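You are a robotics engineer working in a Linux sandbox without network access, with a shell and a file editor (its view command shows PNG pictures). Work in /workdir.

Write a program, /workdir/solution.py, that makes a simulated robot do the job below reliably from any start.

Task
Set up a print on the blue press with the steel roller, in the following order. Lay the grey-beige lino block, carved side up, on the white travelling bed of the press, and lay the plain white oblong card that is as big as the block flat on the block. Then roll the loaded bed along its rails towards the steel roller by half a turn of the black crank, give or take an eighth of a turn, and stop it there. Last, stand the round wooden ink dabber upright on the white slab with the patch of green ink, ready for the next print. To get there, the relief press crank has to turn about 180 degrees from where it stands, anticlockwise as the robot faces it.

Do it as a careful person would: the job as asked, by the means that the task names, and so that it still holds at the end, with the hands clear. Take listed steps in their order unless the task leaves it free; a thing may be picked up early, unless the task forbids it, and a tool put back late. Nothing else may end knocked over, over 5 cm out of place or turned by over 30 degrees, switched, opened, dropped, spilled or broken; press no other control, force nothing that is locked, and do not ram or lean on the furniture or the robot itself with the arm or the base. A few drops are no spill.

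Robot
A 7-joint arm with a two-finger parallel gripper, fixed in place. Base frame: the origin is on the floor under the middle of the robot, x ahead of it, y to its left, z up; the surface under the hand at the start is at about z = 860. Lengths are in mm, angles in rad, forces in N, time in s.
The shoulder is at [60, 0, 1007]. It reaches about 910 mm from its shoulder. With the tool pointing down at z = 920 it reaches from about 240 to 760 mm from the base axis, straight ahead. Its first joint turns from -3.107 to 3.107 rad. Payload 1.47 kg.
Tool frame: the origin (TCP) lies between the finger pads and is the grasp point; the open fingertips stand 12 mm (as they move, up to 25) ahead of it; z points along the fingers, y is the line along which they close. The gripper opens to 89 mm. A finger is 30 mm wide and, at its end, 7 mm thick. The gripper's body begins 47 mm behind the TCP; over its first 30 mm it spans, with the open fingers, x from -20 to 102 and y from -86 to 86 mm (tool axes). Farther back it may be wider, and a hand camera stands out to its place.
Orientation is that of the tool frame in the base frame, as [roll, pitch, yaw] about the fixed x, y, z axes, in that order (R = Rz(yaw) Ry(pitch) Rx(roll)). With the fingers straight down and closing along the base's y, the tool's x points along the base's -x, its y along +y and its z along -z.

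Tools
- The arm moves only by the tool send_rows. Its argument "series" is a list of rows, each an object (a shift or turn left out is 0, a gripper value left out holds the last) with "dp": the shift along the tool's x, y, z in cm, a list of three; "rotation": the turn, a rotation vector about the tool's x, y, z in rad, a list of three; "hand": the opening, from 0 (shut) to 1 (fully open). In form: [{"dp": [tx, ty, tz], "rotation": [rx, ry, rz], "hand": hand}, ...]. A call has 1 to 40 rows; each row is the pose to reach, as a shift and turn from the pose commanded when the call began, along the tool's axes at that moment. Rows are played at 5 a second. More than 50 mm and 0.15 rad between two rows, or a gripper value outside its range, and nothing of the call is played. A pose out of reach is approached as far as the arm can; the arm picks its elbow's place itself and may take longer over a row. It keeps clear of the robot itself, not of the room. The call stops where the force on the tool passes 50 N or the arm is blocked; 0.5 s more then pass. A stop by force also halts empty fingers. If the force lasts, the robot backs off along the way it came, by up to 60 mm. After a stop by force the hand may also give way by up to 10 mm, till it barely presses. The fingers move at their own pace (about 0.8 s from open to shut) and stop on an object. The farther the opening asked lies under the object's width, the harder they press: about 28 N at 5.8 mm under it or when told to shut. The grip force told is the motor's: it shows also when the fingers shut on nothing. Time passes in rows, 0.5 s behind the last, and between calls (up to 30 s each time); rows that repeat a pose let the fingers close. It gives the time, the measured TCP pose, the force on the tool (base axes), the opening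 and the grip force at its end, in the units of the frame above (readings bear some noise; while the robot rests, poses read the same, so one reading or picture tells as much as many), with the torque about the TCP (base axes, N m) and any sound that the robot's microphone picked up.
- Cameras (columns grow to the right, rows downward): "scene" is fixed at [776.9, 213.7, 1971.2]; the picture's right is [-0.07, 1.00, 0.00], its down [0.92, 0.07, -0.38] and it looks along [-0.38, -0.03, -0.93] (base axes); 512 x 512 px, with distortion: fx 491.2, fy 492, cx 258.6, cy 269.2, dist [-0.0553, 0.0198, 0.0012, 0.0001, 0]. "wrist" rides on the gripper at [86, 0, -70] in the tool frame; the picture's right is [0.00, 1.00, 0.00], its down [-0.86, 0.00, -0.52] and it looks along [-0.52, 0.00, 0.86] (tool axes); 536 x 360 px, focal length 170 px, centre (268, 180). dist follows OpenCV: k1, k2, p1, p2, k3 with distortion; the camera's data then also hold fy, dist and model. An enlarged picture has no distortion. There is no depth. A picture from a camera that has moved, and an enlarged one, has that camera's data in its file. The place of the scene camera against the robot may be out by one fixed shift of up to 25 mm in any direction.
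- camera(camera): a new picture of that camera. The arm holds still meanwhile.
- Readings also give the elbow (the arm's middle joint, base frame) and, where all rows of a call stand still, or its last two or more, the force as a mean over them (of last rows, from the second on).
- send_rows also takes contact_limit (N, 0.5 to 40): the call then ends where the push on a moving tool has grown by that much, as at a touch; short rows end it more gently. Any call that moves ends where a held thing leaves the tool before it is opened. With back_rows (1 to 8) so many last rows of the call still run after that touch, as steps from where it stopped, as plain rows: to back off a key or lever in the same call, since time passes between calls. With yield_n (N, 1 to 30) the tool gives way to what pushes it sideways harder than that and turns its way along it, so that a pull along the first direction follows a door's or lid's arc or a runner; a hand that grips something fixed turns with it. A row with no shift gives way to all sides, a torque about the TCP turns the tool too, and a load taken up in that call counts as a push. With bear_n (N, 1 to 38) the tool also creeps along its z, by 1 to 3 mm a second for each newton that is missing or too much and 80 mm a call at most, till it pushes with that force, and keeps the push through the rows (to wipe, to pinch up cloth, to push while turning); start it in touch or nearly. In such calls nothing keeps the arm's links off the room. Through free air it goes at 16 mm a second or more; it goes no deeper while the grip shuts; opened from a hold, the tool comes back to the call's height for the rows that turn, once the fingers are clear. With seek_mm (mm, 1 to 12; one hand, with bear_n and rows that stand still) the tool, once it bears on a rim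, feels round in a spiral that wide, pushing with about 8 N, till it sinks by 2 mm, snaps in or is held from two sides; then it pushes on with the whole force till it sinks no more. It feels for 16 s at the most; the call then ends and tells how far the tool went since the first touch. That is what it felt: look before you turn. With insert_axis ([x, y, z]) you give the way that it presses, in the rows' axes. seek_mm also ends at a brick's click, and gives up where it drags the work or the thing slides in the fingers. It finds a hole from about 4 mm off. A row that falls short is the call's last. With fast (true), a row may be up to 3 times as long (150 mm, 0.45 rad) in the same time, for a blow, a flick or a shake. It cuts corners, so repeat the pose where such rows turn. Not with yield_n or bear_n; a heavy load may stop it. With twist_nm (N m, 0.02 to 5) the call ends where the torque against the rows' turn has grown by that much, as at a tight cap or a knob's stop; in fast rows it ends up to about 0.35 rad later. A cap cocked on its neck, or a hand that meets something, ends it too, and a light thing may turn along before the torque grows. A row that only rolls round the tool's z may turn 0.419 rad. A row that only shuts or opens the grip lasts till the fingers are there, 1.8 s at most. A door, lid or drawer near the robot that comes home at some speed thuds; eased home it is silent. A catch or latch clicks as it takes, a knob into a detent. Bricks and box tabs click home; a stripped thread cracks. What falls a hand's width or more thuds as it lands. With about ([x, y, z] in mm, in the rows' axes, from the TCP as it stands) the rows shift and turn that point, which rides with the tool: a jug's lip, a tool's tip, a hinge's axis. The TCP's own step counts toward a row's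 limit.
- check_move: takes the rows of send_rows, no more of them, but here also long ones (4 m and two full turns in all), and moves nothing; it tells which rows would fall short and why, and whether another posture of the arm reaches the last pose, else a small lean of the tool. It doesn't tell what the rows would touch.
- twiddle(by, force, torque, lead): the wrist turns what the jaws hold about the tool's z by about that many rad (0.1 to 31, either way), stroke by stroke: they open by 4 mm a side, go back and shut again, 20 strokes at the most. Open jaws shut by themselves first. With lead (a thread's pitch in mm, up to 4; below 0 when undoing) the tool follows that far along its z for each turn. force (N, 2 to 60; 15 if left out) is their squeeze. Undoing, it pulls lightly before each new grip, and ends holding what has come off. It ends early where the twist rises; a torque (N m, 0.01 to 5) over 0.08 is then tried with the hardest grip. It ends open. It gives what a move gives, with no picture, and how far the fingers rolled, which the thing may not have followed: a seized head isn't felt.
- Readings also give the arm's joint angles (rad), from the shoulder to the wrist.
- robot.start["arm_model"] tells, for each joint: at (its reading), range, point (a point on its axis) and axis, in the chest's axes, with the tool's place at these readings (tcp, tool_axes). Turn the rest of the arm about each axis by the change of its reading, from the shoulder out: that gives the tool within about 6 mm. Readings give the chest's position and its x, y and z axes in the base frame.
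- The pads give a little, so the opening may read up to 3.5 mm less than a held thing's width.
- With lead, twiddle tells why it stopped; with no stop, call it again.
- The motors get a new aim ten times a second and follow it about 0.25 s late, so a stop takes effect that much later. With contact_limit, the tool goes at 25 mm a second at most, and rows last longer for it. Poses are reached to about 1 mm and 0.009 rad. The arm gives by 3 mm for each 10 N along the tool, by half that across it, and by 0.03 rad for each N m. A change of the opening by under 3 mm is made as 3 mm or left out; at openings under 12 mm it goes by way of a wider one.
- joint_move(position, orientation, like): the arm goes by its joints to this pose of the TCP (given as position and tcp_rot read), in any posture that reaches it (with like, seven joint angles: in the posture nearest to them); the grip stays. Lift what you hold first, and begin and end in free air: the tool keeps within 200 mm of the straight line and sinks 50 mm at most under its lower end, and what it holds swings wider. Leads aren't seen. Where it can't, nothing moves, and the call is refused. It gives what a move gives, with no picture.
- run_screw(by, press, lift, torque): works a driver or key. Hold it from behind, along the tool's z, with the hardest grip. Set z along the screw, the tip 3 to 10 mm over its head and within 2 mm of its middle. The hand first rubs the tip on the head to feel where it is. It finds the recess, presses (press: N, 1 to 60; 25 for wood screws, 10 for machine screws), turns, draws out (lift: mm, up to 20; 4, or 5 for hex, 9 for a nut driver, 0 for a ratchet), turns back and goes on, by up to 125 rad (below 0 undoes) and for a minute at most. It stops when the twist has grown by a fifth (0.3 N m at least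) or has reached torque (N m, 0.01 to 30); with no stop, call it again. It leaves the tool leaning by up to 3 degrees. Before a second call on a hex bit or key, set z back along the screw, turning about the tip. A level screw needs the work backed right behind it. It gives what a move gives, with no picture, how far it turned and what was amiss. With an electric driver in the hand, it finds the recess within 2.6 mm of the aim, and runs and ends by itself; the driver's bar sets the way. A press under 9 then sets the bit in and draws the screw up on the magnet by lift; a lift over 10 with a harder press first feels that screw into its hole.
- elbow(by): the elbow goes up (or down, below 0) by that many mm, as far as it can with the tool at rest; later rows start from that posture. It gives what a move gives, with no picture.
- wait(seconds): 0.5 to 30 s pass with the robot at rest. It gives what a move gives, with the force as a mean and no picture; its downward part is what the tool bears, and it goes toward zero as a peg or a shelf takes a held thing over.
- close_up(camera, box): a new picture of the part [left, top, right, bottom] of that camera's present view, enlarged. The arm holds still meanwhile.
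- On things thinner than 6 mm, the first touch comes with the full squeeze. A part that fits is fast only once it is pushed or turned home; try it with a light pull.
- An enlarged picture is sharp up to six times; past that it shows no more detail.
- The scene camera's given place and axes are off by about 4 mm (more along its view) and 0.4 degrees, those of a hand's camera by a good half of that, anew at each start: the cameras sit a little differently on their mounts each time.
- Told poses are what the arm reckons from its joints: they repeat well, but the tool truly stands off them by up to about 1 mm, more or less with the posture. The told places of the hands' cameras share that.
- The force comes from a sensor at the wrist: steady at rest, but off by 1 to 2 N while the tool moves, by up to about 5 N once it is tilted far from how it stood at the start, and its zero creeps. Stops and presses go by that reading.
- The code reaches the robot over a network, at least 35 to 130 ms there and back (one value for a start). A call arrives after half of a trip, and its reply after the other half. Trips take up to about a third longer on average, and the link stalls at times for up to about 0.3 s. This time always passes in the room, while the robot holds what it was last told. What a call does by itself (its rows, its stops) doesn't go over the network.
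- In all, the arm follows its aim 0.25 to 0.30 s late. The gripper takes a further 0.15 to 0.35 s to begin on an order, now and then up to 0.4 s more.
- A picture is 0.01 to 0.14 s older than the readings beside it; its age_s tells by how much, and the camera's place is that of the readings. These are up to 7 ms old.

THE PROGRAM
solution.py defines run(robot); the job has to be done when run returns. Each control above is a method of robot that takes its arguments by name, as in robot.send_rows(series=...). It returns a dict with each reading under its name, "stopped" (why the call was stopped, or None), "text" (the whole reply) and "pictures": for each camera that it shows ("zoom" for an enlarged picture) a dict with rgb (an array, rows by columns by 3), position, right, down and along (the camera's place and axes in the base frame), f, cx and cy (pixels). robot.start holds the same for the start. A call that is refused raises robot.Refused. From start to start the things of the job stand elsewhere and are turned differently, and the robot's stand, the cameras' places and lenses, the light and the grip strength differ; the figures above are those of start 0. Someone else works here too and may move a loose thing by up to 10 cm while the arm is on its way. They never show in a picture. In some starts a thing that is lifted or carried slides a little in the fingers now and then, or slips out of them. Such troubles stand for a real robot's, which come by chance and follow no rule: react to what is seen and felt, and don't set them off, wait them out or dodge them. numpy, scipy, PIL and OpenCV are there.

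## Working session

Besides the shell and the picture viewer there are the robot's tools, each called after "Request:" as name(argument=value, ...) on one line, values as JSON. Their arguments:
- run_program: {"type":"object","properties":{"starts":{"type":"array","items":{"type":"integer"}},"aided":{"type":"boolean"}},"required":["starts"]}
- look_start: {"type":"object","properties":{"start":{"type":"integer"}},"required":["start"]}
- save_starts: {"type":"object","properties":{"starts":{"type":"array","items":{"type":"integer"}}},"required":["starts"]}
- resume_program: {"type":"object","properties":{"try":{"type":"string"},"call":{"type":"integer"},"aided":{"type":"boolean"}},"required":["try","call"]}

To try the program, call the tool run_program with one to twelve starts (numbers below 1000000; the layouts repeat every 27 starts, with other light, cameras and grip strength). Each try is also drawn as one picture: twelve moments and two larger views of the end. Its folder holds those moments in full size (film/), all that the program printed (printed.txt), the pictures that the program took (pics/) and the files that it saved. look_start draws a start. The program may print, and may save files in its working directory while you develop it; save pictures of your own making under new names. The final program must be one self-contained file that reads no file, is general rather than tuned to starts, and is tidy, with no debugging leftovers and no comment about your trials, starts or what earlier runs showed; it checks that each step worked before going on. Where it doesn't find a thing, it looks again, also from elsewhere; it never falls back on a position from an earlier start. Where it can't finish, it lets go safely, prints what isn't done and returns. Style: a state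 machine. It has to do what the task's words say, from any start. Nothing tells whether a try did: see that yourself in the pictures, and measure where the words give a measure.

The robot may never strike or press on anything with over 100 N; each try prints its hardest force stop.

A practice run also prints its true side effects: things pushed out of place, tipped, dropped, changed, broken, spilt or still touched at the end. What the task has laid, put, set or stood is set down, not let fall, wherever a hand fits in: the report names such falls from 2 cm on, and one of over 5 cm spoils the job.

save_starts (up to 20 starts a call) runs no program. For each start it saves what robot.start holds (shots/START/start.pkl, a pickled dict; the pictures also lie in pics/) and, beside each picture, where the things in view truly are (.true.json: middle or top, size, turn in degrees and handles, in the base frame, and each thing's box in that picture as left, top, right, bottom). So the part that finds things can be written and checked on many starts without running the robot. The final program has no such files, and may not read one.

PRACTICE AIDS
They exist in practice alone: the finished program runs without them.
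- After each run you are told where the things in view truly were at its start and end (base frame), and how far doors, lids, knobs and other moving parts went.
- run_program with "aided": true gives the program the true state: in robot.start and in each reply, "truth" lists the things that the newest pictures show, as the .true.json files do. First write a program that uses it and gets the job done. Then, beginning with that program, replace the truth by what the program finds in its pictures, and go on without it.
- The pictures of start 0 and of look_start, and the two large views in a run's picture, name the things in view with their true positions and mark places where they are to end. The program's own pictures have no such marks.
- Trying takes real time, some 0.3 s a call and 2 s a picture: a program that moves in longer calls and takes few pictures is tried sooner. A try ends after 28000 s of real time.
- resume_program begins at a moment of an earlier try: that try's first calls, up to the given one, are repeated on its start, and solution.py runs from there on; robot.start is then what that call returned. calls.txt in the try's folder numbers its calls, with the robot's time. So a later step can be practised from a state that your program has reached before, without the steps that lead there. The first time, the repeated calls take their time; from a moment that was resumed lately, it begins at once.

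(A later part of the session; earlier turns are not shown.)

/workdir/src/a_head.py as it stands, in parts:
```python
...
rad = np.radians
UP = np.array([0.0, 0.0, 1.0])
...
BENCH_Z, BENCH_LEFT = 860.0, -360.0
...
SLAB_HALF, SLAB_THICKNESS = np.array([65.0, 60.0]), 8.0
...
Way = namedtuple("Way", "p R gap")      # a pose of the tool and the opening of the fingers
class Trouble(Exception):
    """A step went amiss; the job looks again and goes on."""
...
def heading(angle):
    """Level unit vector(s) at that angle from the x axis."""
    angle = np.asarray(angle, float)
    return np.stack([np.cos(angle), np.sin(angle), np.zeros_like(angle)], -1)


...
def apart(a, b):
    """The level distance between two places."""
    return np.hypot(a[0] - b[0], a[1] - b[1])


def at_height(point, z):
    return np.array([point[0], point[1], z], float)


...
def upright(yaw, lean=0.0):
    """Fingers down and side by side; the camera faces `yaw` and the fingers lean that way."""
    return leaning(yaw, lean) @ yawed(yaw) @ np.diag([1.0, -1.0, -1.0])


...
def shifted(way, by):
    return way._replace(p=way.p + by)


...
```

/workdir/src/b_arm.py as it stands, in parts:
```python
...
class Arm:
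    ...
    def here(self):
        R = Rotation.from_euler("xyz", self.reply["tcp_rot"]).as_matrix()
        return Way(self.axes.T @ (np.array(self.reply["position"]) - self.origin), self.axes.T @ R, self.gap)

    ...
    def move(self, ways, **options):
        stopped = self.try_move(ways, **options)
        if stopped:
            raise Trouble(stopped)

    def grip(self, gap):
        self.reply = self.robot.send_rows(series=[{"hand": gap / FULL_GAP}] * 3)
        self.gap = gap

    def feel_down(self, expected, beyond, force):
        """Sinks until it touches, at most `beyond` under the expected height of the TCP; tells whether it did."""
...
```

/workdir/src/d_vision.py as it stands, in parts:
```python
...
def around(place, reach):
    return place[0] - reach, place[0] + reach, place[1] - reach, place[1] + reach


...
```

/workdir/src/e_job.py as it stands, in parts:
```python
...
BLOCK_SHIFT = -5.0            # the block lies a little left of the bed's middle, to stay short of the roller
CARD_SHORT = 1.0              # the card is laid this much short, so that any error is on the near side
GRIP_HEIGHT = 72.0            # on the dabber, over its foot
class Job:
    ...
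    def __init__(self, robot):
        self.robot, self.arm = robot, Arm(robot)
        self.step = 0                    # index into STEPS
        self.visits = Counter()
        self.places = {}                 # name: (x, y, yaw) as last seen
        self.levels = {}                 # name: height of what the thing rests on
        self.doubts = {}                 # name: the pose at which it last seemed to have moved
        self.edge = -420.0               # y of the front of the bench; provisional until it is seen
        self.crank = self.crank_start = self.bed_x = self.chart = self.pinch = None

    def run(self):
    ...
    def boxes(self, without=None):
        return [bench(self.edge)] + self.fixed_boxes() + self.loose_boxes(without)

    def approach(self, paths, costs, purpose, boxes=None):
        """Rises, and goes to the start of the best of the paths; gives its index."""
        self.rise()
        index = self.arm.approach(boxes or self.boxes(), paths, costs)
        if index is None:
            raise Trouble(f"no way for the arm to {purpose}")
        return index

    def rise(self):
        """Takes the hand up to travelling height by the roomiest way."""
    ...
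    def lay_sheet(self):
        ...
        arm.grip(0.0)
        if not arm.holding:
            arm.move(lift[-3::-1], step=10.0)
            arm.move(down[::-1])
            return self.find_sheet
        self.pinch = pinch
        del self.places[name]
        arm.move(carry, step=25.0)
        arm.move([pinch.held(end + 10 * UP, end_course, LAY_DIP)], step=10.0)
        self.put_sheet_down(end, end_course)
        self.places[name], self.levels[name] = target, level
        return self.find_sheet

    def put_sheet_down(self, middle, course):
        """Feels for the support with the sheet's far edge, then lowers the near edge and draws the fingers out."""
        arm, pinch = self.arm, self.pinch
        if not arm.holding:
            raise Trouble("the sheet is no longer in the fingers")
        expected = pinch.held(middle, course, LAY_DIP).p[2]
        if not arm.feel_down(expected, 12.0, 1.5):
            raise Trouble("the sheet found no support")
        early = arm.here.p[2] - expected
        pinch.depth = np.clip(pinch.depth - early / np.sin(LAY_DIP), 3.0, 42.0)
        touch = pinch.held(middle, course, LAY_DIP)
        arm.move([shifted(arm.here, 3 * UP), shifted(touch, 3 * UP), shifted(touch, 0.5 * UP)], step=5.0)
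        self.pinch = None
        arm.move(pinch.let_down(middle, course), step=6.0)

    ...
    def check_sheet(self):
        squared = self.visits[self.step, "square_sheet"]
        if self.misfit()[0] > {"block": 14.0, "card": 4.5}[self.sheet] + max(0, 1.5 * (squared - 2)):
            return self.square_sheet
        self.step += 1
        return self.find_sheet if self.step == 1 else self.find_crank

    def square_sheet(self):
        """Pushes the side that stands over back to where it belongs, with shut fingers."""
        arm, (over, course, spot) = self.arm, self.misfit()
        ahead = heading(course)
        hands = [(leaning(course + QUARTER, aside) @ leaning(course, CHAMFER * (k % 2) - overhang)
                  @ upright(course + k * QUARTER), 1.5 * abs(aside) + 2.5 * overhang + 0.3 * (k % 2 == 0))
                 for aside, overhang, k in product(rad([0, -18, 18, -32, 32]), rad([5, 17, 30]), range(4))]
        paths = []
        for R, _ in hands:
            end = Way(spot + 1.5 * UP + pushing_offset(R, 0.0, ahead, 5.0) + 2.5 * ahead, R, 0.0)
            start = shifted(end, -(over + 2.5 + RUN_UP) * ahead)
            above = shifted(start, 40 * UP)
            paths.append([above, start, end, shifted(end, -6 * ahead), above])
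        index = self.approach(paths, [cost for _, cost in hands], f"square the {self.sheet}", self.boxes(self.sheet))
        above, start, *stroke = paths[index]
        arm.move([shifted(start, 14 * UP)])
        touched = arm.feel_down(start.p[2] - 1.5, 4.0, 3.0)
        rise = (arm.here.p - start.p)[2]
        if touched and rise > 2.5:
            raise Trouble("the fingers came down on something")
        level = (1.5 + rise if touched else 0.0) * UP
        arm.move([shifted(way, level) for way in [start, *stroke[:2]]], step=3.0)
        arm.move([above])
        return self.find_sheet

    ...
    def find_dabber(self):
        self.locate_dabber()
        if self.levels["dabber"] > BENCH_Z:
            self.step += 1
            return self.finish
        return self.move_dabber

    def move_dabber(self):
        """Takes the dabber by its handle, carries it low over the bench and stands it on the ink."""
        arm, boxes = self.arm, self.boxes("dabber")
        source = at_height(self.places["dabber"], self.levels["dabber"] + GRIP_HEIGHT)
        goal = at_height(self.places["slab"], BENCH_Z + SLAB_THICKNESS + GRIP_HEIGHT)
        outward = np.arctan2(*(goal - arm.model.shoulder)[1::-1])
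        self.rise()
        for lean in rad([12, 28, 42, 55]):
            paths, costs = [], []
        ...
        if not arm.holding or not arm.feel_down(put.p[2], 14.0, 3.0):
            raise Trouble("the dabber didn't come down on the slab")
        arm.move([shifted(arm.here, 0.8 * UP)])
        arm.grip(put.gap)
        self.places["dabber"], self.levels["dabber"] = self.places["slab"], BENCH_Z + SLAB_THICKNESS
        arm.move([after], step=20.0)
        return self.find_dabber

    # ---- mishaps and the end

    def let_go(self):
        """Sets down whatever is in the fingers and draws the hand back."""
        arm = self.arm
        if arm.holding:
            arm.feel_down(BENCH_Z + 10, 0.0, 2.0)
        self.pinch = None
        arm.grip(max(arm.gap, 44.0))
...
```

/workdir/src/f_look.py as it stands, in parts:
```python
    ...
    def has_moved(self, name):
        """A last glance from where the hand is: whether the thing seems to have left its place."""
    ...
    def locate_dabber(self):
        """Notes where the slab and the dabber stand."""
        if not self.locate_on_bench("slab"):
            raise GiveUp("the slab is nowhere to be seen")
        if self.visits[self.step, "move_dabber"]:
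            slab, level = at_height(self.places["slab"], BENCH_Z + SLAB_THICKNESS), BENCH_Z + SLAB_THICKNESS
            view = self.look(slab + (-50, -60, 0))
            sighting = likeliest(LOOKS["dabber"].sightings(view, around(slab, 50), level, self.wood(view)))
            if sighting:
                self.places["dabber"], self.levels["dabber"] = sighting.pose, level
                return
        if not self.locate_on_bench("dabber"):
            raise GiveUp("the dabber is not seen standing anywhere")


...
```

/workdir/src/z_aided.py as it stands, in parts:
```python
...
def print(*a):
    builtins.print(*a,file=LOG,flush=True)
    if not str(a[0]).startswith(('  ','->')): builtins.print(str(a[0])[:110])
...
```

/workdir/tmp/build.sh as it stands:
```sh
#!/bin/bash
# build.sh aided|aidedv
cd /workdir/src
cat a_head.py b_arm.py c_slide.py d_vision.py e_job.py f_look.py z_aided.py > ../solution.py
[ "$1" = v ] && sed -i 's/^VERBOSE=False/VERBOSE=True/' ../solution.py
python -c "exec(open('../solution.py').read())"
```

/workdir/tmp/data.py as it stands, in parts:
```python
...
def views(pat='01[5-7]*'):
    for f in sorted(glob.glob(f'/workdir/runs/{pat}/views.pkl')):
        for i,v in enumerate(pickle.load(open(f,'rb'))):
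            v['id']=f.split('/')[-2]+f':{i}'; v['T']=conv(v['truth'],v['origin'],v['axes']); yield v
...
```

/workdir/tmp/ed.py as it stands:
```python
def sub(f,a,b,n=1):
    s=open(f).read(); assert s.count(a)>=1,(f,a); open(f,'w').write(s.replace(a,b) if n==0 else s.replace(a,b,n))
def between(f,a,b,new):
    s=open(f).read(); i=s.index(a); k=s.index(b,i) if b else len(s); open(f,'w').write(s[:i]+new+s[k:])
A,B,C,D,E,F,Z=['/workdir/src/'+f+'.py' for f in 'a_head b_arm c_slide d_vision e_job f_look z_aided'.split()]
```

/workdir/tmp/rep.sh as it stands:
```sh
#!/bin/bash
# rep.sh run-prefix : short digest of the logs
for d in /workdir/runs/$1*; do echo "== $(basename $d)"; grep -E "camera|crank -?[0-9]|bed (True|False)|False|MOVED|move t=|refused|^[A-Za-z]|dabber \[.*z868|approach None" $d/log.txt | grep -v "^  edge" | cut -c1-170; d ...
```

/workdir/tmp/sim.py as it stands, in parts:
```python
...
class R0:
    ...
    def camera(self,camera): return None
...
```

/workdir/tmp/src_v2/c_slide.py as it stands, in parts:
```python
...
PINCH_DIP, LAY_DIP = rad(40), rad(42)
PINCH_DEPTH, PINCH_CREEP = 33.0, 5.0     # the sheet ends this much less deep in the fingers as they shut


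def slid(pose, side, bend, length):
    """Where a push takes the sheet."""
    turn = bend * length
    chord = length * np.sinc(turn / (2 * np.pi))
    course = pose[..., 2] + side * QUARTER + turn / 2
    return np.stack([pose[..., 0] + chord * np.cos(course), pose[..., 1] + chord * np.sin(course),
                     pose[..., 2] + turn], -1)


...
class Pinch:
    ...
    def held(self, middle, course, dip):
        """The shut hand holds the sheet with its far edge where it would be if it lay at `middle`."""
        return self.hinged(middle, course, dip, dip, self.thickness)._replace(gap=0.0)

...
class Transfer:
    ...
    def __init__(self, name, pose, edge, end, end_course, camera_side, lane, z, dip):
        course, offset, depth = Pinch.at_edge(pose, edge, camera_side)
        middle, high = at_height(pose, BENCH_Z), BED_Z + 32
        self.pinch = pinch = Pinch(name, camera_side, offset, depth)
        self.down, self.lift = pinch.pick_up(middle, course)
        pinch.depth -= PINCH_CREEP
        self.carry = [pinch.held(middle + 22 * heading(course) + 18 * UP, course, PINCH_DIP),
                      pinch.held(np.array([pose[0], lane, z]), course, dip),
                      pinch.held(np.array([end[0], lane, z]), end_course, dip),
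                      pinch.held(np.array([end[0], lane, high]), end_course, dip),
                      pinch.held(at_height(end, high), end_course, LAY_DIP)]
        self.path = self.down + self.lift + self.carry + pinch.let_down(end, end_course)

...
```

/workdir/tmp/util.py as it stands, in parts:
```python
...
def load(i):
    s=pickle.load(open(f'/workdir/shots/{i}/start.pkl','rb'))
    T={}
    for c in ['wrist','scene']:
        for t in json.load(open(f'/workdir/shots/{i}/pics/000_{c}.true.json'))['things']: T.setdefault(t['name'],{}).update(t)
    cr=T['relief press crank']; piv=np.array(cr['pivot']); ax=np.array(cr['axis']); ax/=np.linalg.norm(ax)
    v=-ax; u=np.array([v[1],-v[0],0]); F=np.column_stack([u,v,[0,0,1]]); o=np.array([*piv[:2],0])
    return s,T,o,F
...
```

Request:
run_program(starts=[1107,1112,1110,1126], aided=true)

```text
start 1107: the program ran to its end; ended at 383 s after 225 calls; force stops 0; side effects: none; picture: runs/020_start1107/film.png
truly, at the start (base frame, mm): lino block middle [487.0, 217.0, 863.0], turned 33.0 degrees; relief press bed top top [507.0, 511.0, 946.0], turned -45.0 degrees; printing card middle [325.0, 283.0, 860.0], turned -44.0 degrees; relief press crank middle [616.0, 390.0, 984.0], turned to 0.0 degrees (shut 0.0, open 667.0); ink dabber middle [414.0, 393.0, 907.0], turned -84.0 degrees; ink slab middle [682.0, -55.0, 864.0], turned 156.0 degrees; relief press bed middle [507.0, 511.0, 940.0], slid to 0.0 (shut 0.0, open 326.0)
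truly, at the end (base frame, mm): lino block middle [562.0, 452.0, 949.0], turned -46.0 degrees; relief press bed top top [570.0, 448.0, 946.0], turned -45.0 degrees; printing card middle [559.0, 455.0, 953.0], turned -46.0 degrees; relief press crank middle [617.0, 390.0, 976.0], turned to 182.3 degrees (shut 0.0, open 667.0); ink dabber middle [683.0, -55.0, 915.0], turned -91.0 degrees; ink slab middle [682.0, -55.0, 864.0], turned 156.0 degrees; flower press screw middle [898.0, -78.0, 1033.0], turned to 0.0 degrees (shut 0.0, open 1440.0); cosmos blossom middle [742.0, -149.0, 862.0], turned 45.0 degrees; cosmos blossom middle [792.0, -198.0, 862.0], turned 45.0 degrees; flower press platen middle [898.0, -78.0, 926.0], slid to 0.0 (shut 0.0, open 33.0)
truly, parts that move: relief press crank turns from 0 (shut) to 667 (open) degrees: 0 at the start, 0 to 182.3 on the way, 182.3 at the end; relief press bed slides from 0 (shut) to 326 (open) mm: 0 at the start, 0 to 89.1 on the way, 89.1 at the end; tenth drying rack leaf turns from 0 (shut) to 40 (open) degrees: -0 at the start, -0 to -0 on the way, -0 at the end; ninth drying rack leaf turns from 0 (shut) to 40 (open) degrees: -0 at the start, -0 to -0 on the way, -0 at the end; eighth drying rack leaf turns from 0 (shut) to 40 (open) degrees: -0 at the start, -0 to -0 on the way, -0 at the end; flower press platen slides from 0 (shut) to 33 (open) mm: 0 at the start, 0 to 0 on the way, 0 at the end; flower press screw turns from 0 (shut) to 1440 (open) degrees: 0 at the start, 0 to 0 on the way, 0 at the end; lino drawer slides from 0 (shut) to 416 (open) mm: 0 at the start, 0 to 0 on the way, 0 at the end
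Done: the block and the card lie on the bed, the crank is turned and the dabber stands on the ink.
{'slide_1': 3, 'square1': 3}

start 1112: the program ran to its end; ended at 480 s after 273 calls; force stops 0; side effects: none; picture: runs/020_start1112/film.png
truly, at the start (base frame, mm): lino block middle [514.0, -303.0, 863.0], turned -45.0 degrees; relief press bed top top [720.0, 3.0, 946.0], turned -90.0 degrees; printing card middle [430.0, -30.0, 860.0], turned -89.0 degrees; relief press crank middle [712.0, -160.0, 984.0], turned to 0.0 degrees (shut 0.0, open 667.0); ink dabber middle [574.0, 151.0, 907.0], turned -163.0 degrees; ink slab middle [476.0, -507.0, 864.0], turned -151.0 degrees
truly, at the end (base frame, mm): lino block middle [721.0, -75.0, 949.0], turned -90.0 degrees; relief press bed top top [720.0, -82.0, 946.0], turned -90.0 degrees; printing card middle [720.0, -77.0, 953.0], turned -90.0 degrees; relief press crank middle [712.0, -160.0, 976.0], turned to 174.8 degrees (shut 0.0, open 667.0); ink dabber middle [475.0, -496.0, 915.0], turned 113.0 degrees; ink slab middle [476.0, -539.0, 864.0], turned -157.0 degrees; cosmos blossom middle [420.0, -630.0, 862.0], turned 0.0 degrees; flower press screw middle [580.0, -690.0, 1033.0], turned to 0.0 degrees (shut 0.0, open 1440.0); cosmos blossom middle [420.0, -700.0, 862.0], turned 0.0 degrees; flower press platen middle [580.0, -690.0, 926.0], slid to 0.0 (shut 0.0, open 33.0)
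truly, parts that move: relief press crank turns from 0 (shut) to 667 (open) degrees: 0 at the start, 0 to 174.8 on the way, 174.8 at the end; relief press bed slides from 0 (shut) to 326 (open) mm: 0 at the start, 0 to 85.4 on the way, 85.4 at the end; lino drawer slides from 0 (shut) to 416 (open) mm: 0 at the start, 0 to 0 on the way, 0 at the end; tenth drying rack leaf turns from 0 (shut) to 40 (open) degrees: -0 at the start, -0 to -0 on the way, -0 at the end; ninth drying rack leaf turns from 0 (shut) to 40 (open) degrees: -0 at the start, -0 to -0 on the way, -0 at the end; eighth drying rack leaf turns from 0 (shut) to 40 (open) degrees: -0 at the start, -0 to -0 on the way, -0 at the end; flower press screw turns from 0 (shut) to 1440 (open) degrees: 0 at the start, 0 to 0 on the way, 0 at the end; flower press platen slides from 0 (shut) to 33 (open) mm: 0 at the start, 0 to 0 on the way, 0 at the end
lay_sheet: stopped in row 17: the held thing left the tool; the commanded pose is now the measured one
turn_crank: stopped in row 26: the held thing left the tool; the commanded pose is now the measured one
Done: the block and the card lie on the bed, the crank is turned and the dabber stands on the ink.
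{'slide_0': 2, 'square0': 2, 'slide_1': 4, 'lay_sh1': 2, 'turn_c2': 2}

start 1110: the program ran to its end; ended at 357 s after 198 calls; force stops 0; side effects: none; picture: runs/020_start1110/film.png
truly, at the start (base frame, mm): lino block middle [446.0, -394.0, 863.0], turned 148.0 degrees; relief press bed top top [670.0, -197.0, 946.0], turned -90.0 degrees; printing card middle [380.0, -230.0, 860.0], turned -89.0 degrees; relief press crank middle [662.0, -360.0, 984.0], turned to 0.0 degrees (shut 0.0, open 667.0); ink dabber middle [477.0, -217.0, 907.0], turned -49.0 degrees; ink slab middle [493.0, -684.0, 864.0], turned -88.0 degrees; tenth drying rack leaf middle [693.0, 230.0, 1065.0], turned to -0.0 degrees (shut 0.0, open 40.0); poster painting middle [670.0, 230.0, 984.0], its own corners [[558.0, 349.0, 984.0], [583.0, 91.0, 983.0], [782.0, 111.0, 984.0], [757.0, 369.0, 983.0]], 100% lying open; ninth drying rack leaf middle [693.0, 230.0, 980.0], turned to -0.0 degrees (shut 0.0, open 40.0)
truly, at the end (base frame, mm): lino block middle [671.0, -277.0, 949.0], turned 89.0 degrees; relief press bed top top [670.0, -283.0, 946.0], turned -90.0 degrees; printing card middle [671.0, -277.0, 953.0], turned -91.0 degrees; relief press crank middle [662.0, -360.0, 976.0], turned to 176.7 degrees (shut 0.0, open 667.0); ink dabber middle [493.0, -684.0, 915.0], turned -56.0 degrees; ink slab middle [493.0, -684.0, 864.0], turned -88.0 degrees; cosmos blossom middle [370.0, -830.0, 862.0], turned 0.0 degrees
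truly, parts that move: relief press crank turns from 0 (shut) to 667 (open) degrees: 0 at the start, 0 to 176.7 on the way, 176.7 at the end; tenth drying rack leaf turns from 0 (shut) to 40 (open) degrees: -0 at the start, -0 to -0 on the way, -0 at the end; ninth drying rack leaf turns from 0 (shut) to 40 (open) degrees: -0 at the start, -0 to -0 on the way, -0 at the end; relief press bed slides from 0 (shut) to 326 (open) mm: 0 at the start, 0 to 86.4 on the way, 86.4 at the end; eighth drying rack leaf turns from 0 (shut) to 40 (open) degrees: -0 at the start, -0 to -0 on the way, -0 at the end; flower press platen slides from 0 (shut) to 33 (open) mm: 0 at the start, 0 to 0 on the way, 0 at the end; lino drawer slides from 0 (shut) to 416 (open) mm: 0 at the start, 0 to 0 on the way, 0 at the end; card drawer slides from 0 (shut) to 416 (open) mm: 0 at the start, 0 to 0 on the way, 0 at the end
Done: the block and the card lie on the bed, the crank is turned and the dabber stands on the ink.
{'slide_0': 2, 'slide_1': 3}

start 1126: the program ran to its end; ended at 314 s after 186 calls; force stops 0; side effects: none; picture: runs/020_start1126/film.png
truly, at the start (base frame, mm): lino block middle [677.0, 60.0, 863.0], turned -21.0 degrees; relief press bed top top [719.0, 370.0, 946.0], turned -45.0 degrees; printing card middle [537.0, 141.0, 860.0], turned -44.0 degrees; relief press crank middle [829.0, 248.0, 984.0], turned to 0.0 degrees (shut 0.0, open 667.0); ink dabber middle [495.0, 342.0, 907.0], turned -99.0 degrees; ink slab middle [838.0, -49.0, 864.0], turned -46.0 degrees
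truly, at the end (base frame, mm): lino block middle [781.0, 311.0, 949.0], turned -46.0 degrees; relief press bed top top [782.0, 306.0, 946.0], turned -45.0 degrees; printing card middle [784.0, 311.0, 953.0], turned -47.0 degrees; relief press crank middle [829.0, 248.0, 976.0], turned to 183.1 degrees (shut 0.0, open 667.0); ink dabber middle [837.0, -49.0, 915.0], turned -168.0 degrees; ink slab middle [838.0, -49.0, 864.0], turned -46.0 degrees
truly, parts that move: relief press crank turns from 0 (shut) to 667 (open) degrees: 0 at the start, 0 to 183.1 on the way, 183.1 at the end; relief press bed slides from 0 (shut) to 326 (open) mm: 0 at the start, 0 to 89.5 on the way, 89.5 at the end; tenth drying rack leaf turns from 0 (shut) to 40 (open) degrees: -0 at the start, -0 to -0 on the way, -0 at the end; ninth drying rack leaf turns from 0 (shut) to 40 (open) degrees: -0 at the start, -0 to -0 on the way, -0 at the end; eighth drying rack leaf turns from 0 (shut) to 40 (open) degrees: -0 at the start, -0 to -0 on the way, -0 at the end; lino drawer slides from 0 (shut) to 416 (open) mm: 0 at the start, 0 to 0 on the way, 0 at the end; seventh drying rack leaf turns from 0 (shut) to 40 (open) degrees: -0 at the start, -0 to -0 on the way, -0 at the end; card drawer slides from 0 (shut) to 416 (open) mm: 0 at the start, 0 to 0 on the way, 0 at the end
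Done: the block and the card lie on the bed, the crank is turned and the dabber stands on the ink.
{'slide_1': 3}
```

```bash
cd /workdir; cut -c1-200 runs/020_start1112/log.txt; tmp/rep.sh 020_start1107;  tmp/rep.sh 020_start1126
```

```text
  crank -0 bed -162.7 frame err [ 1.7 -0.7] -0.0 true crank 0.0
  camera [-1.8 -0.2 -0.6] shoulder [-158.6 -660.5 1007. ]
  edge -378.5 slab [ 347.1 -243.3  -61. ] z860 err [-1.4  1.6  0. ] z860 t0 | block [ 142.6 -204.8   45.1] z860 err [-1.9  2.1  0.2] z860 t0 | card [-130.7 -289.3    0.6] z860 err [-2.2  1.4 -0.3] z86
  bench True block [ 143.4 -205.    45.2] z860 err [-1.1  1.8  0.3] z860 t0 edge -377.6
-> slide_sheet (step 0, t=31)
   approach 30/60 q [-0.5  0.1 -0.1  2.2 -0.4  0.2  0.5]
   feel True -0.0
  bench True block [  49.9 -247.2   43. ] z860 err [-0.6  1.6  0.1] z860 t0 edge -378.6
-> slide_sheet (step 0, t=60)
   approach 14/60 q [ 0.1 -0.3 -0.7  2.5  0.2  0.8  1.6]
   feel True -0.1
  bench True block [  96.5 -363.3    5.6] z860 err [-0.9  0.5 -0.4] z860 t0 edge -380.2
-> lay_sheet (step 0, t=92)
   approach 9/16 q [-0.3 -1.1 -1.   2.9 -0.1  0.6  0.4]
   grip 0 5.6 27.2
   feel True 9.1
  bed True block [-152.9   16.5   -1.5] z946 err [-0.6  0.2  0.6] z946 t0 | 
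-> check_sheet (step 0, t=134)
-> square_sheet (step 0, t=134)
   approach 10/60 q [ 0.   0.6 -0.   1.3  0.   0.7 -0. ]
   feel True 0.0
  bed True block [-151.7   -0.2    0.5] z946 err [-1.4 -0.5 -0.5] z946 t0 | 
-> check_sheet (step 0, t=158)
-> square_sheet (step 0, t=158)
   approach 6/60 q [-0.   0.7  0.   0.9 -0.3  1.5  1.6]
   feel True 0.1
  bed True block [-169.4    0.5    0.1] z946 err [-1.   0.2  0.1] z946 t0 | 
-> check_sheet (step 0, t=183)
  bench True card [-129.8 -289.7    0.7] z860 err [-1.3  1.  -0.2] z860 t0 edge -379.5
-> slide_sheet (step 1, t=189)
   approach 6/60 q [ 0.2 -0.3 -0.   2.4 -0.   1.  -1.4]
   feel True 0.7
  bench True card [  69.8 -284.6    0.9] z860 err [-0.7  1.2 -0. ] z860 t0 edge -378.8
-> slide_sheet (step 1, t=220)
   approach 20/60 q [ 0.  -0.3 -0.7  2.6  0.   0.5 -0.7]
   feel True -0.1
  bench True card [  94.6 -357.7   23.9] z860 err [-0.8  1.1 -0.1] z860 t0 edge -380.2
-> lay_sheet (step 1, t=245)
   approach 9/16 q [-0.1 -0.9 -1.1  2.6  0.1  0.9 -0. ]
   grip 0 0.8 23.2
   move t=264 [-172.1 -264.   965.3] err [  22.2 -240.8  -74.2] f [-0.5  0.3  0.3] gap 0.0 stopped in row 17: the held thing left the tool; the command
lay_sheet: stopped in row 17: the held thing left the tool; the commanded pose is now the measured one
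   grip 44 44.0 0.0
  bench True card [ -91.2 -246.4   -0.2] z860 err [-0.8  1.3 -0.1] z860 t0 edge -378.8
-> slide_sheet (step 1, t=278)
   approach 18/60 q [-0.1 -0.2 -0.1  2.4  0.1  0.6 -0.2]
   feel True 0.2
  bench True card [ -43.8 -352.5   34.9] z860 err [-1.3  1.3 -0.1] z860 t0 edge -380.6
-> slide_sheet (step 1, t=304)
   approach 6/60 q [-0.1 -0.3 -0.   2.4 -0.   1.  -0.8]
   feel True 0.4
  bench True card [ -35.5 -364.7   34.8] z860 err [-0.9  1.  -0.1] z860 t0 edge -380.6
-> lay_sheet (step 1, t=328)
   approach 9/16 q [-0.1 -1.2 -1.   2.9 -0.1  1.   0.2]
   grip 0 0.8 24.3
   feel True -1.1
  bed True card [-168.4    0.4    0.1] z952 err [-2.   1.   0.2] z952 t0 | block [-169.4    0.5    0.1] z946 err [-1.   0.2  0.2] z946 t0
-> check_sheet (step 1, t=368)
-> find_crank (step 2, t=368)
  crank -0 bed -162.7 frame err [ 1.7 -0.7] -0.0 true crank 0.0
-> turn_crank (step 2, t=373)
   approach 3/6 q [ 0.4 -0.7 -0.7  2.5 -0.3  0.4 -0.2]
   grip 21 23.2 16.6
   move t=388 [ -51.9 -159.4  907. ] err [-51.4   0.2   8.1] f [ 2.  -0.8  0.9] gap 22.8 stopped in row 26: the held thing left the tool; the command
   grip 44 43.6 0.0
turn_crank: stopped in row 26: the held thing left the tool; the commanded pose is now the measured one
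-> find_crank (step 2, t=392)
  crank 141 bed -94.0 frame err [ 1.7 -0.7] -0.0 true crank 141.3
-> turn_crank (step 2, t=398)
   approach 3/6 q [ 0.6 -0.4 -0.8  2.8  0.5 -0.2 -0.8]
   grip 21 22.8 15.8
   grip 44 43.6 0.0
-> find_crank (step 2, t=417)
  crank 174 bed -77.4 frame err [ 1.7 -0.7] -0.0 true crank 174.8
-> find_dabber (step 3, t=423)
  bench True slab [ 347.9 -243.1  -61. ] z860 err [-0.6  1.9  0. ] z860 t0 edge -377.9
  bench True dabber [-312.  -144.9    0. ] z860 err [-2.6  1.7  0. ] z860 t0 edge -379.5
  dabber [-312.  -144.9    0. ] z860 err [-2.6  1.7  0. ] z860 t0
-> move_dabber (step 3, t=437)
   approach 38/42 q [0.2 0.1 0.  1.9 0.2 1.1 2.3]
   grip 0 26.4 25.9
   feel True 16.5
   grip 60 59.6 0.1
-> find_dabber (step 3, t=462)
  bench True slab [ 380.1 -243.6  -67.1] z860 err [-0.4  1.4 -0.1] z860 t0 edge -378.0
  dabber [ 338.1 -241.6    0. ] z868 err [ 0.6  4.4 -0. ] z868 t0
-> finish (step 4, t=477)
Done: the block and the card lie on the bed, the crank is turned and the dabber stands on the ink.
== 020_start1107
  crank -0 bed -162.6 frame err [-1.7 -0.2] -0.1 true crank 0.0
  camera [-0.8 -0.3  0.3] shoulder [-120.6 -677.5 1006.8]
  bed True block [-170.2    1.4   -1.1] z946 err [ 2.6 -1.6  0. ] z946 t0 | 
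  bed True card [-174.7   21.3   -1.2] z952 err [ 2.3 -0.1 -0. ] z952 t0 | block [-171.7    2.9   -1.2] z946 err [ 1.1 -0.1 -0. ] z946 t0
  bed True card [-175.2   11.5   -1. ] z952 err [ 1.8 -0.   0.1] z952 t0 | block [-171.7   -0.1   -1. ] z946 err [ 1.1 -0.3  0.1] z946 t0
  bed True card [-174.9    9.8   -0.8] z952 err [ 2.1 -0.3  0.3] z952 t0 | block [-171.7   -1.6   -0.8] z946 err [1.8 0.3 0.3] z946 t0
  bed True card [-174.9   -2.8   -0.7] z952 err [ 2.1 -0.2  0.4] z952 t0 | block [-171.7   -3.1   -0.7] z946 err [ 1.1 -0.5  0.4] z946 t0
  crank -0 bed -162.5 frame err [-1.7 -0.2] -0.1 true crank 0.0
  crank 181 bed -74.0 frame err [-1.7 -0.2] -0.1 true crank 182.3
  dabber [ 361.4 -275.1    0. ] z868 err [1.7 1.9 0. ] z868 t0
Done: the block and the card lie on the bed, the crank is turned and the dabber stands on the ink.
== 020_start1126
  crank 2 bed -162.0 frame err [-0.9 -1. ] -0.1 true crank 0.0
  camera [ 1.3 -0.6 -4. ] shoulder [-370.2 -727.1 1006.9]
  bed True block [-166.8    1.9   -1.3] z946 err [ 0.9 -0.3 -0.1] z946 t0 | 
  bed True card [-165.1    4.5   -1.7] z952 err [1.9 0.2 0.4] z952 t0 | block [-165.3    1.9   -0.7] z946 err [ 2.4 -0.3  0.4] z946 t0
  crank 2 bed -162.0 frame err [-0.9 -1. ] -0.1 true crank 0.0
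  crank 181 bed -73.8 frame err [-0.9 -1. ] -0.1 true crank 183.1
   approach None/42 q [ 0.5 -0.3  0.   2.   0.1  1.3 -0.3]
  dabber [ 216.7 -211.2    0. ] z868 err [ 1.7  2.5 -0. ] z868 t0
Done: the block and the card lie on the bed, the crank is turned and the dabber stands on the ink.
```

View /workdir/runs/020_start1112/film.png

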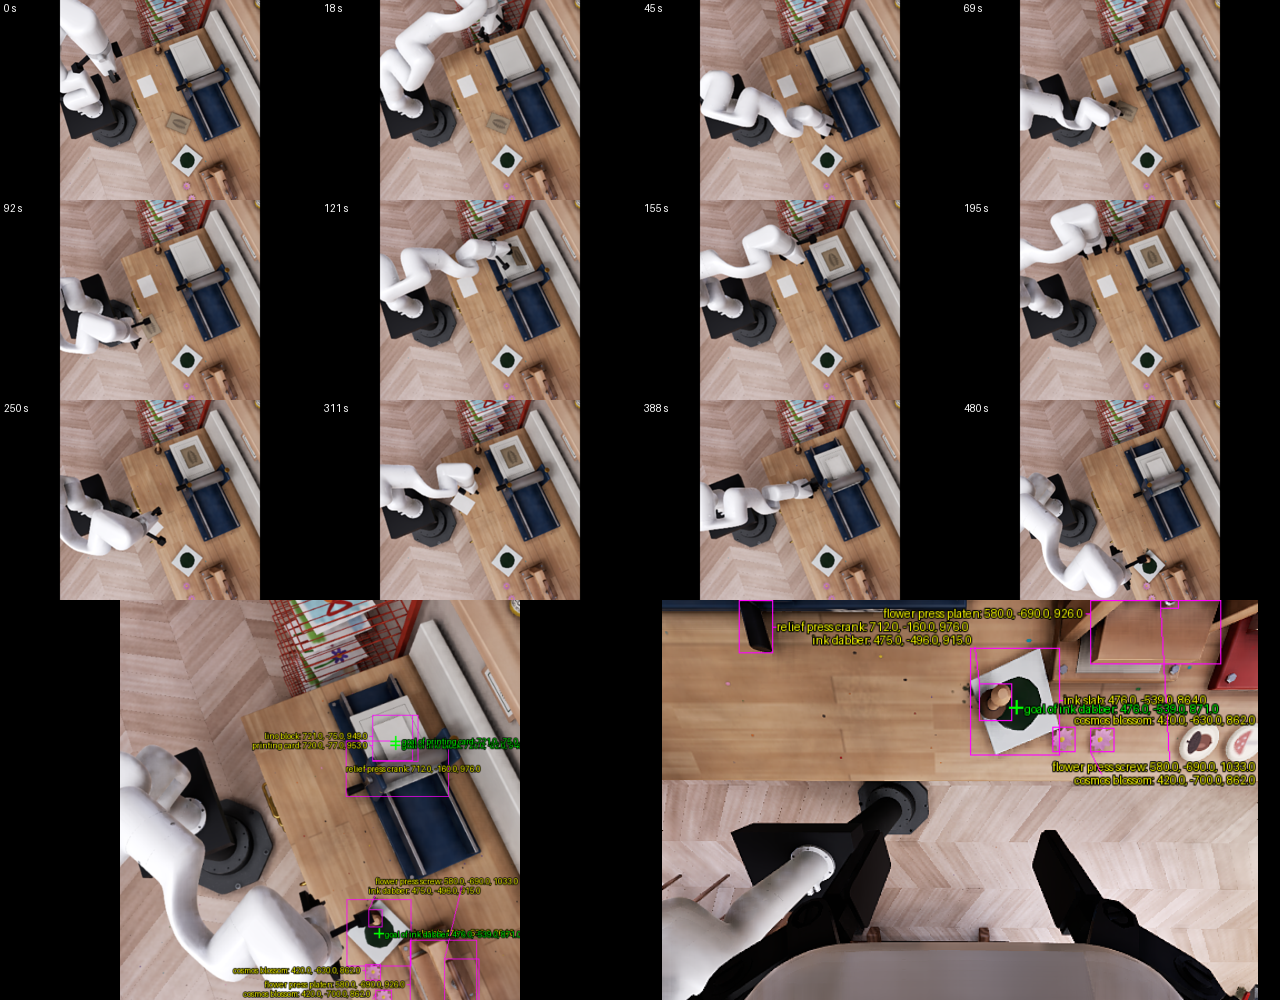

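```bash
cd /workdir; grep -n -A22 "grip 0 0\.[0-9]" runs/020_start1107/log.txt | cut -c1-150; python - <<'E'
import pickle
v=pickle.load(open('runs/020_start1107/views.pkl','rb'))
print([i for i,x in enumerate(v) if x['calls'][0]=='close_view'])
E
grep -n "" runs/020_start1107/calls.txt | sed -n 135,180p | cut -c1-170 | head -30
```

```text
30:   grip 0 0.8 23.3
31-   feel True 4.5
32-  bed True card [-174.7   21.3   -1.2] z952 err [ 2.3 -0.1 -0. ] z952 t0 | block [-171.7    2.9   -1.2] z946 err [ 1.1 -0.1 -0. ] z946 t0
33--> check_sheet (step 1, t=232)
34--> square_sheet (step 1, t=232)
35-   approach 10/60 q [ 0.8  0.6  0.   1.2 -0.1  0.8  0.2]
36-   feel True 0.6
37-  bed True card [-175.2   11.5   -1. ] z952 err [ 1.8 -0.   0.1] z952 t0 | block [-171.7   -0.1   -1. ] z946 err [ 1.1 -0.3  0.1] z946 t0
38--> check_sheet (step 1, t=256)
39--> square_sheet (step 1, t=256)
40-   approach 10/60 q [ 0.8  0.6  0.1  1.3 -0.1  0.8  0.2]
41-   feel True 0.3
42-  bed True card [-174.9    9.8   -0.8] z952 err [ 2.1 -0.3  0.3] z952 t0 | block [-171.7   -1.6   -0.8] z946 err [1.8 0.3 0.3] z946 t0
43--> check_sheet (step 1, t=279)
44--> square_sheet (step 1, t=279)
45-   approach 6/60 q [ 0.9  1.   0.   0.5 -0.1  1.4  0.1]
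46-   feel True 0.6
47-  bed True card [-174.9   -2.8   -0.7] z952 err [ 2.1 -0.2  0.4] z952 t0 | block [-171.7   -3.1   -0.7] z946 err [ 1.1 -0.5  0.4] z946 t0
48--> check_sheet (step 1, t=302)
49--> find_crank (step 2, t=302)
50-  crank -0 bed -162.5 frame err [-1.7 -0.2] -0.1 true crank 0.0
51--> turn_crank (step 2, t=307)
52-   approach 3/6 q [ 1.  -0.6 -0.5  2.5 -0.1  0.3 -0.2]
[12, 22, 24, 26, 28]
135:135 236.7 s joint_move
136:136 236.7 s check_move
137:137 239.8 s send_rows
138:138 241.0 s send_rows
139:139 243.7 s send_rows
140:140 247.5 s send_rows
141:141 248.9 s send_rows
142:142 252.6 s send_rows
143:143 253.9 s joint_move
144:144 253.9 s check_move
145:145 255.8 s send_rows
146:146 255.8 s camera
147:147 255.9 s close_up
148:148 259.1 s send_rows
149:149 260.4 s joint_move
150:150 260.5 s check_move
151:151 263.5 s send_rows
152:152 264.7 s send_rows
153:153 267.4 s send_rows
154:154 270.9 s send_rows
155:155 272.3 s send_rows
156:156 275.9 s send_rows
157:157 277.2 s joint_move
158:158 277.3 s check_move
159:159 279.1 s send_rows
160:160 279.2 s camera
161:161 279.3 s close_up
162:162 282.4 s send_rows
163:163 283.5 s joint_move
164:164 283.6 s check_move
```

```bash
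cd /workdir; ls runs/020_start1107/film; sed -n 112,131p runs/020_start1107/calls.txt | tr '\n' ';'; cat > tmp/z_probe.py <<'E'

def run(robot):
    s=robot.start; print(s['text'][:300])
    r=robot.camera(camera='scene')
    print(r['position'],r['tcp_rot'],r['finger_gap'])
    for t in r['truth']:
        if t['name'] in ('printing card','lino block'): print(t)
E
cp tmp/z_probe.py solution.py
```

```text
00_0s.png
01_23s.png
02_45s.png
03_70s.png
04_91s.png
05_116s.png
06_139s.png
07_178s.png
08_213s.png
09_267s.png
10_315s.png
11_383s.png
112 190.5 s send_rows;113 190.6 s camera;114 193.4 s send_rows;115 195.9 s joint_move;116 196.1 s check_move;117 198.5 s send_rows;118 200.3 s send_rows;119 200.4 s camera;120 204.4 s send_rows;121 206.0 s send_rows;122 213.2 s send_rows;123 214.7 s send_rows;124 216.2 s send_rows;125 217.4 s send_rows;126 219.0 s send_rows;127 224.6 s send_rows;128 227.3 s send_rows;129 230.1 s joint_move;130 230.2 s check_move;131 232.0 s send_rows;
```

Request:
resume_program(try="020_start1107", call=126, aided=true)

```text
start 1107: the program crashed; ended at 219 s after 1 calls; force stops 0; side effects: print paper is still touched; picture: runs/021_start1107/film.png
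truly, at the start (base frame, mm): lino block middle [487.0, 217.0, 863.0], turned 33.0 degrees; relief press bed top top [507.0, 511.0, 946.0], turned -45.0 degrees; printing card middle [325.0, 283.0, 860.0], turned -44.0 degrees; relief press crank middle [616.0, 390.0, 984.0], turned to 0.0 degrees (shut 0.0, open 667.0); ink dabber middle [414.0, 393.0, 907.0], turned -84.0 degrees; ink slab middle [682.0, -55.0, 864.0], turned 156.0 degrees; relief press bed middle [507.0, 511.0, 940.0], slid to 0.0 (shut 0.0, open 326.0)
truly, at the end (base frame, mm): lino block middle [503.0, 519.0, 949.0], turned -46.0 degrees; relief press bed top top [507.0, 511.0, 946.0], turned -45.0 degrees; printing card middle [512.0, 533.0, 977.0], turned -46.0 degrees; relief press crank middle [616.0, 390.0, 984.0], turned to 0.0 degrees (shut 0.0, open 667.0); ink dabber middle [414.0, 393.0, 907.0], turned -84.0 degrees; ink slab middle [682.0, -55.0, 864.0], turned 156.0 degrees; relief press bed middle [507.0, 511.0, 940.0], slid to 0.0 (shut 0.0, open 326.0); poster painting middle [205.0, 813.0, 984.0], its own corners [[41.0, 818.0, 984.0], [242.0, 653.0, 983.0], [369.0, 808.0, 984.0], [168.0, 973.0, 983.0]], 100% lying open; ninth drying rack leaf middle [222.0, 830.0, 980.0], turned to -0.0 degrees (shut 0.0, open 40.0); tenth drying rack leaf middle [222.0, 830.0, 1065.0], turned to -0.0 degrees (shut 0.0, open 40.0); poster painting middle [205.0, 813.0, 899.0], its own corners [[42.0, 827.0, 899.0], [234.0, 652.0, 898.0], [369.0, 799.0, 899.0], [177.0, 975.0, 899.0]], 100% lying open; eighth drying rack leaf middle [222.0, 830.0, 895.0], turned to -0.0 degrees (shut 0.0, open 40.0); seventh drying rack leaf middle [222.0, 830.0, 810.0], turned to -0.0 degrees (shut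 0.0, open 40.0)
truly, parts that move: relief press crank turns from 0 (shut) to 667 (open) degrees: 0 at the start, 0 to 0 on the way, 0 at the end; relief press bed slides from 0 (shut) to 326 (open) mm: 0 at the start, 0 to 0 on the way, 0 at the end; lino drawer slides from 0 (shut) to 416 (open) mm: 0 at the start, 0 to 0 on the way, 0 at the end; tenth drying rack leaf turns from 0 (shut) to 40 (open) degrees: -0 at the start, -0 to -0 on the way, -0 at the end; ninth drying rack leaf turns from 0 (shut) to 40 (open) degrees: -0 at the start, -0 to -0 on the way, -0 at the end; eighth drying rack leaf turns from 0 (shut) to 40 (open) degrees: -0 at the start, -0 to -0 on the way, -0 at the end; flower press platen slides from 0 (shut) to 33 (open) mm: 0 at the start, 0 to 0 on the way, 0 at the end; flower press screw turns from 0 (shut) to 1440 (open) degrees: 0 at the start, 0 to 0 on the way, 0 at the end
time_s: 219.0
position: [468.5, 515.9, 1016.4]
tcp_rot: [-2.307, 0.004, -0.801]
ft_force: [1.3, 1.1, 2.8]
mean force: [1.31, 1.12, 2.68]
moment: [-0.22, 0.14, 0.0]
finger_gap: 1.1
finger_force: 23.3
joint angles: [0.681, 0.213, 0.182, 1.998, -0.731, 0.133, 2.33]
elbow: [142.0, 78.2, 1281.8]
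joints a
Traceback (most recent call last):
  File "solution.py", line 5, in run
    print(r['position'],r['tcp_rot'],r['finger_gap'])
          ~^^^^^^^^^^^^
KeyError: 'position'
```

```bash
cd /workdir/tmp; cat > e1.py <<'E'
exec(open('/workdir/tmp/ed.py').read())
sub(E,'CARD_SHORT = 1.0 ','CARD_SHORT = 1.5 ')
sub(E,'''{"block": 14.0, "card": 4.5}[self.sheet] + max(0, 1.5 * (squared - 2))''','''{"block": 14.0, "card": 5.0}[self.sheet] + max(0, 2.5 * (squared - 2))''')
sub(E,'rad([5, 17, 30])','rad([4, 12, 20])')
sub(C,'''                      pinch.held(at_height(end, high), end_course, LAY_DIP)]
''','''                      pinch.held(at_height(end, high) - FEEL_SHORT * heading(end_course), end_course, LAY_DIP)]
''')
sub(C,'''

def slid(''','''FEEL_SHORT = 28.0                        # the support is felt for this much short, in case the sheet has slid


def slid(''')
sub(C,"as they shut\nFEEL","as they shut\nFEEL")
sub(E,'''        arm.move([pinch.held(end + 10 * UP, end_course, LAY_DIP)], step=10.0)
''','')
between(E,'''        if not arm.feel_down(expected, 12.0, 1.5):''','''        self.pinch = None
        arm.move(pinch.let_down''','''        if not arm.feel_down(expected, 12.0, 1.5):
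            raise Trouble("the sheet found no support")
        early = arm.here.p[2] - expected
        pinch.depth = np.clip(pinch.depth - early / np.sin(LAY_DIP), 3.0, 42.0)
        touch = pinch.held(middle, course, LAY_DIP)
        arm.move([shifted(arm.here, 4 * UP), shifted(touch, 4 * UP), shifted(touch, 0.5 * UP)], step=8.0)
''')
between(E,'    def move_dabber(','    # ---- mishaps','''    def dabber_track(self):
        """The places of the TCP as it carries the dabber: low over the bench, then up and over the slab."""
        source = at_height(self.places["dabber"], self.levels["dabber"] + GRIP_HEIGHT)
        goal = at_height(self.places["slab"], BENCH_Z + SLAB_THICKNESS + GRIP_HEIGHT)
        low, high = source[2] + 7, goal[2] + 26
        corner = source if apart(source, goal) < 170 else np.array([source[0], min(source[1], -225.0), 0.0])
        near = goal + (corner - goal) * min(125.0 / apart(corner, goal), 1.0)
        return [source, *(at_height(point, low) for point in (source, corner, near)),
                at_height(near, high), at_height(goal, high), goal]

    def move_dabber(self):
        """Takes the dabber by its handle, carries it to the slab and stands it on the ink."""
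        arm, track = self.arm, self.dabber_track()
        outward = np.arctan2(*(track[-1] - arm.model.shoulder)[1::-1])
        self.rise()
        for lean in rad([12, 28, 42, 55]):
            paths, costs = [], []
            for facing, start, turn in product((0, np.pi), rad(np.arange(-30, 181, 35)), (0, -0.5, 0.5)):
                first, last = (upright(course + facing, lean * np.cos(facing)) for course in (start, outward + turn))
                ways = [Way(p, R, gap) for p, R, gap in zip(track, [first] * 3 + [last] * 4, [60.0] + [0.0] * 5 + [60.0])]
                before, after = (shifted(way, -55 * way.R[:, 2] + 30 * UP) for way in (ways[0], ways[-1]))
                paths.append([before, *ways, after])
                costs.append(0.3 * abs(start - outward - turn) + 0.3 * abs(turn) + 0.1 * facing)
            index = arm.approach(self.boxes("dabber"), paths, costs)
            if index is not None:
                break
        else:
            raise Trouble("no way for the arm to move the dabber")
        before, take, *carry, over, put, after = paths[index]
        if self.has_moved("dabber"):
            return self.find_dabber
        arm.move([take], step=15.0)
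        arm.grip(0.0)
        if not arm.holding:
            arm.move([take, before])
            return self.find_dabber
        del self.places["dabber"]
        arm.move(carry, step=25.0)
        if self.has_moved("slab"):
            raise Trouble("the slab has been moved")
        arm.move([over], step=25.0)
        if not arm.holding or not arm.feel_down(put.p[2], 14.0, 3.0):
            raise Trouble("the dabber didn't come down on the slab")
        arm.move([shifted(arm.here, 0.8 * UP)])
        arm.grip(put.gap)
        self.places["dabber"], self.levels["dabber"] = self.places["slab"], BENCH_Z + SLAB_THICKNESS
        arm.move([shifted(arm.here, after.p - put.p)], step=20.0)
        return self.find_dabber

''')
sub(E,'''        if self.levels["dabber"] > BENCH_Z:
            self.step''','''        if self.levels["dabber"] > BENCH_Z and apart(self.places["dabber"], self.places["slab"]) < 20:
            self.step''')
sub(F,'around(slab, 50)','around(slab, 65)')
E
python e1.py; cd ..; bash tmp/build.sh; grep -n "FEEL_SHORT" -B2 -A2 src/c_slide.py | head -12
```

```text
9-PINCH_DIP, LAY_DIP = rad(40), rad(42)
10-PINCH_DEPTH, PINCH_CREEP = 33.0, 5.0     # the sheet ends this much less deep in the fingers as they shut
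11:FEEL_SHORT = 28.0                        # the support is felt for this much short, in case the sheet has slid
12-
13-
--
139-                      pinch.held(np.array([end[0], lane, z]), end_course, dip),
140-                      pinch.held(np.array([end[0], lane, high]), end_course, dip),
141:                      pinch.held(at_height(end, high) - FEEL_SHORT * heading(end_course), end_course, LAY_DIP)]
142-        self.path = self.down + self.lift + self.carry + pinch.let_down(end, end_course)
143-
```

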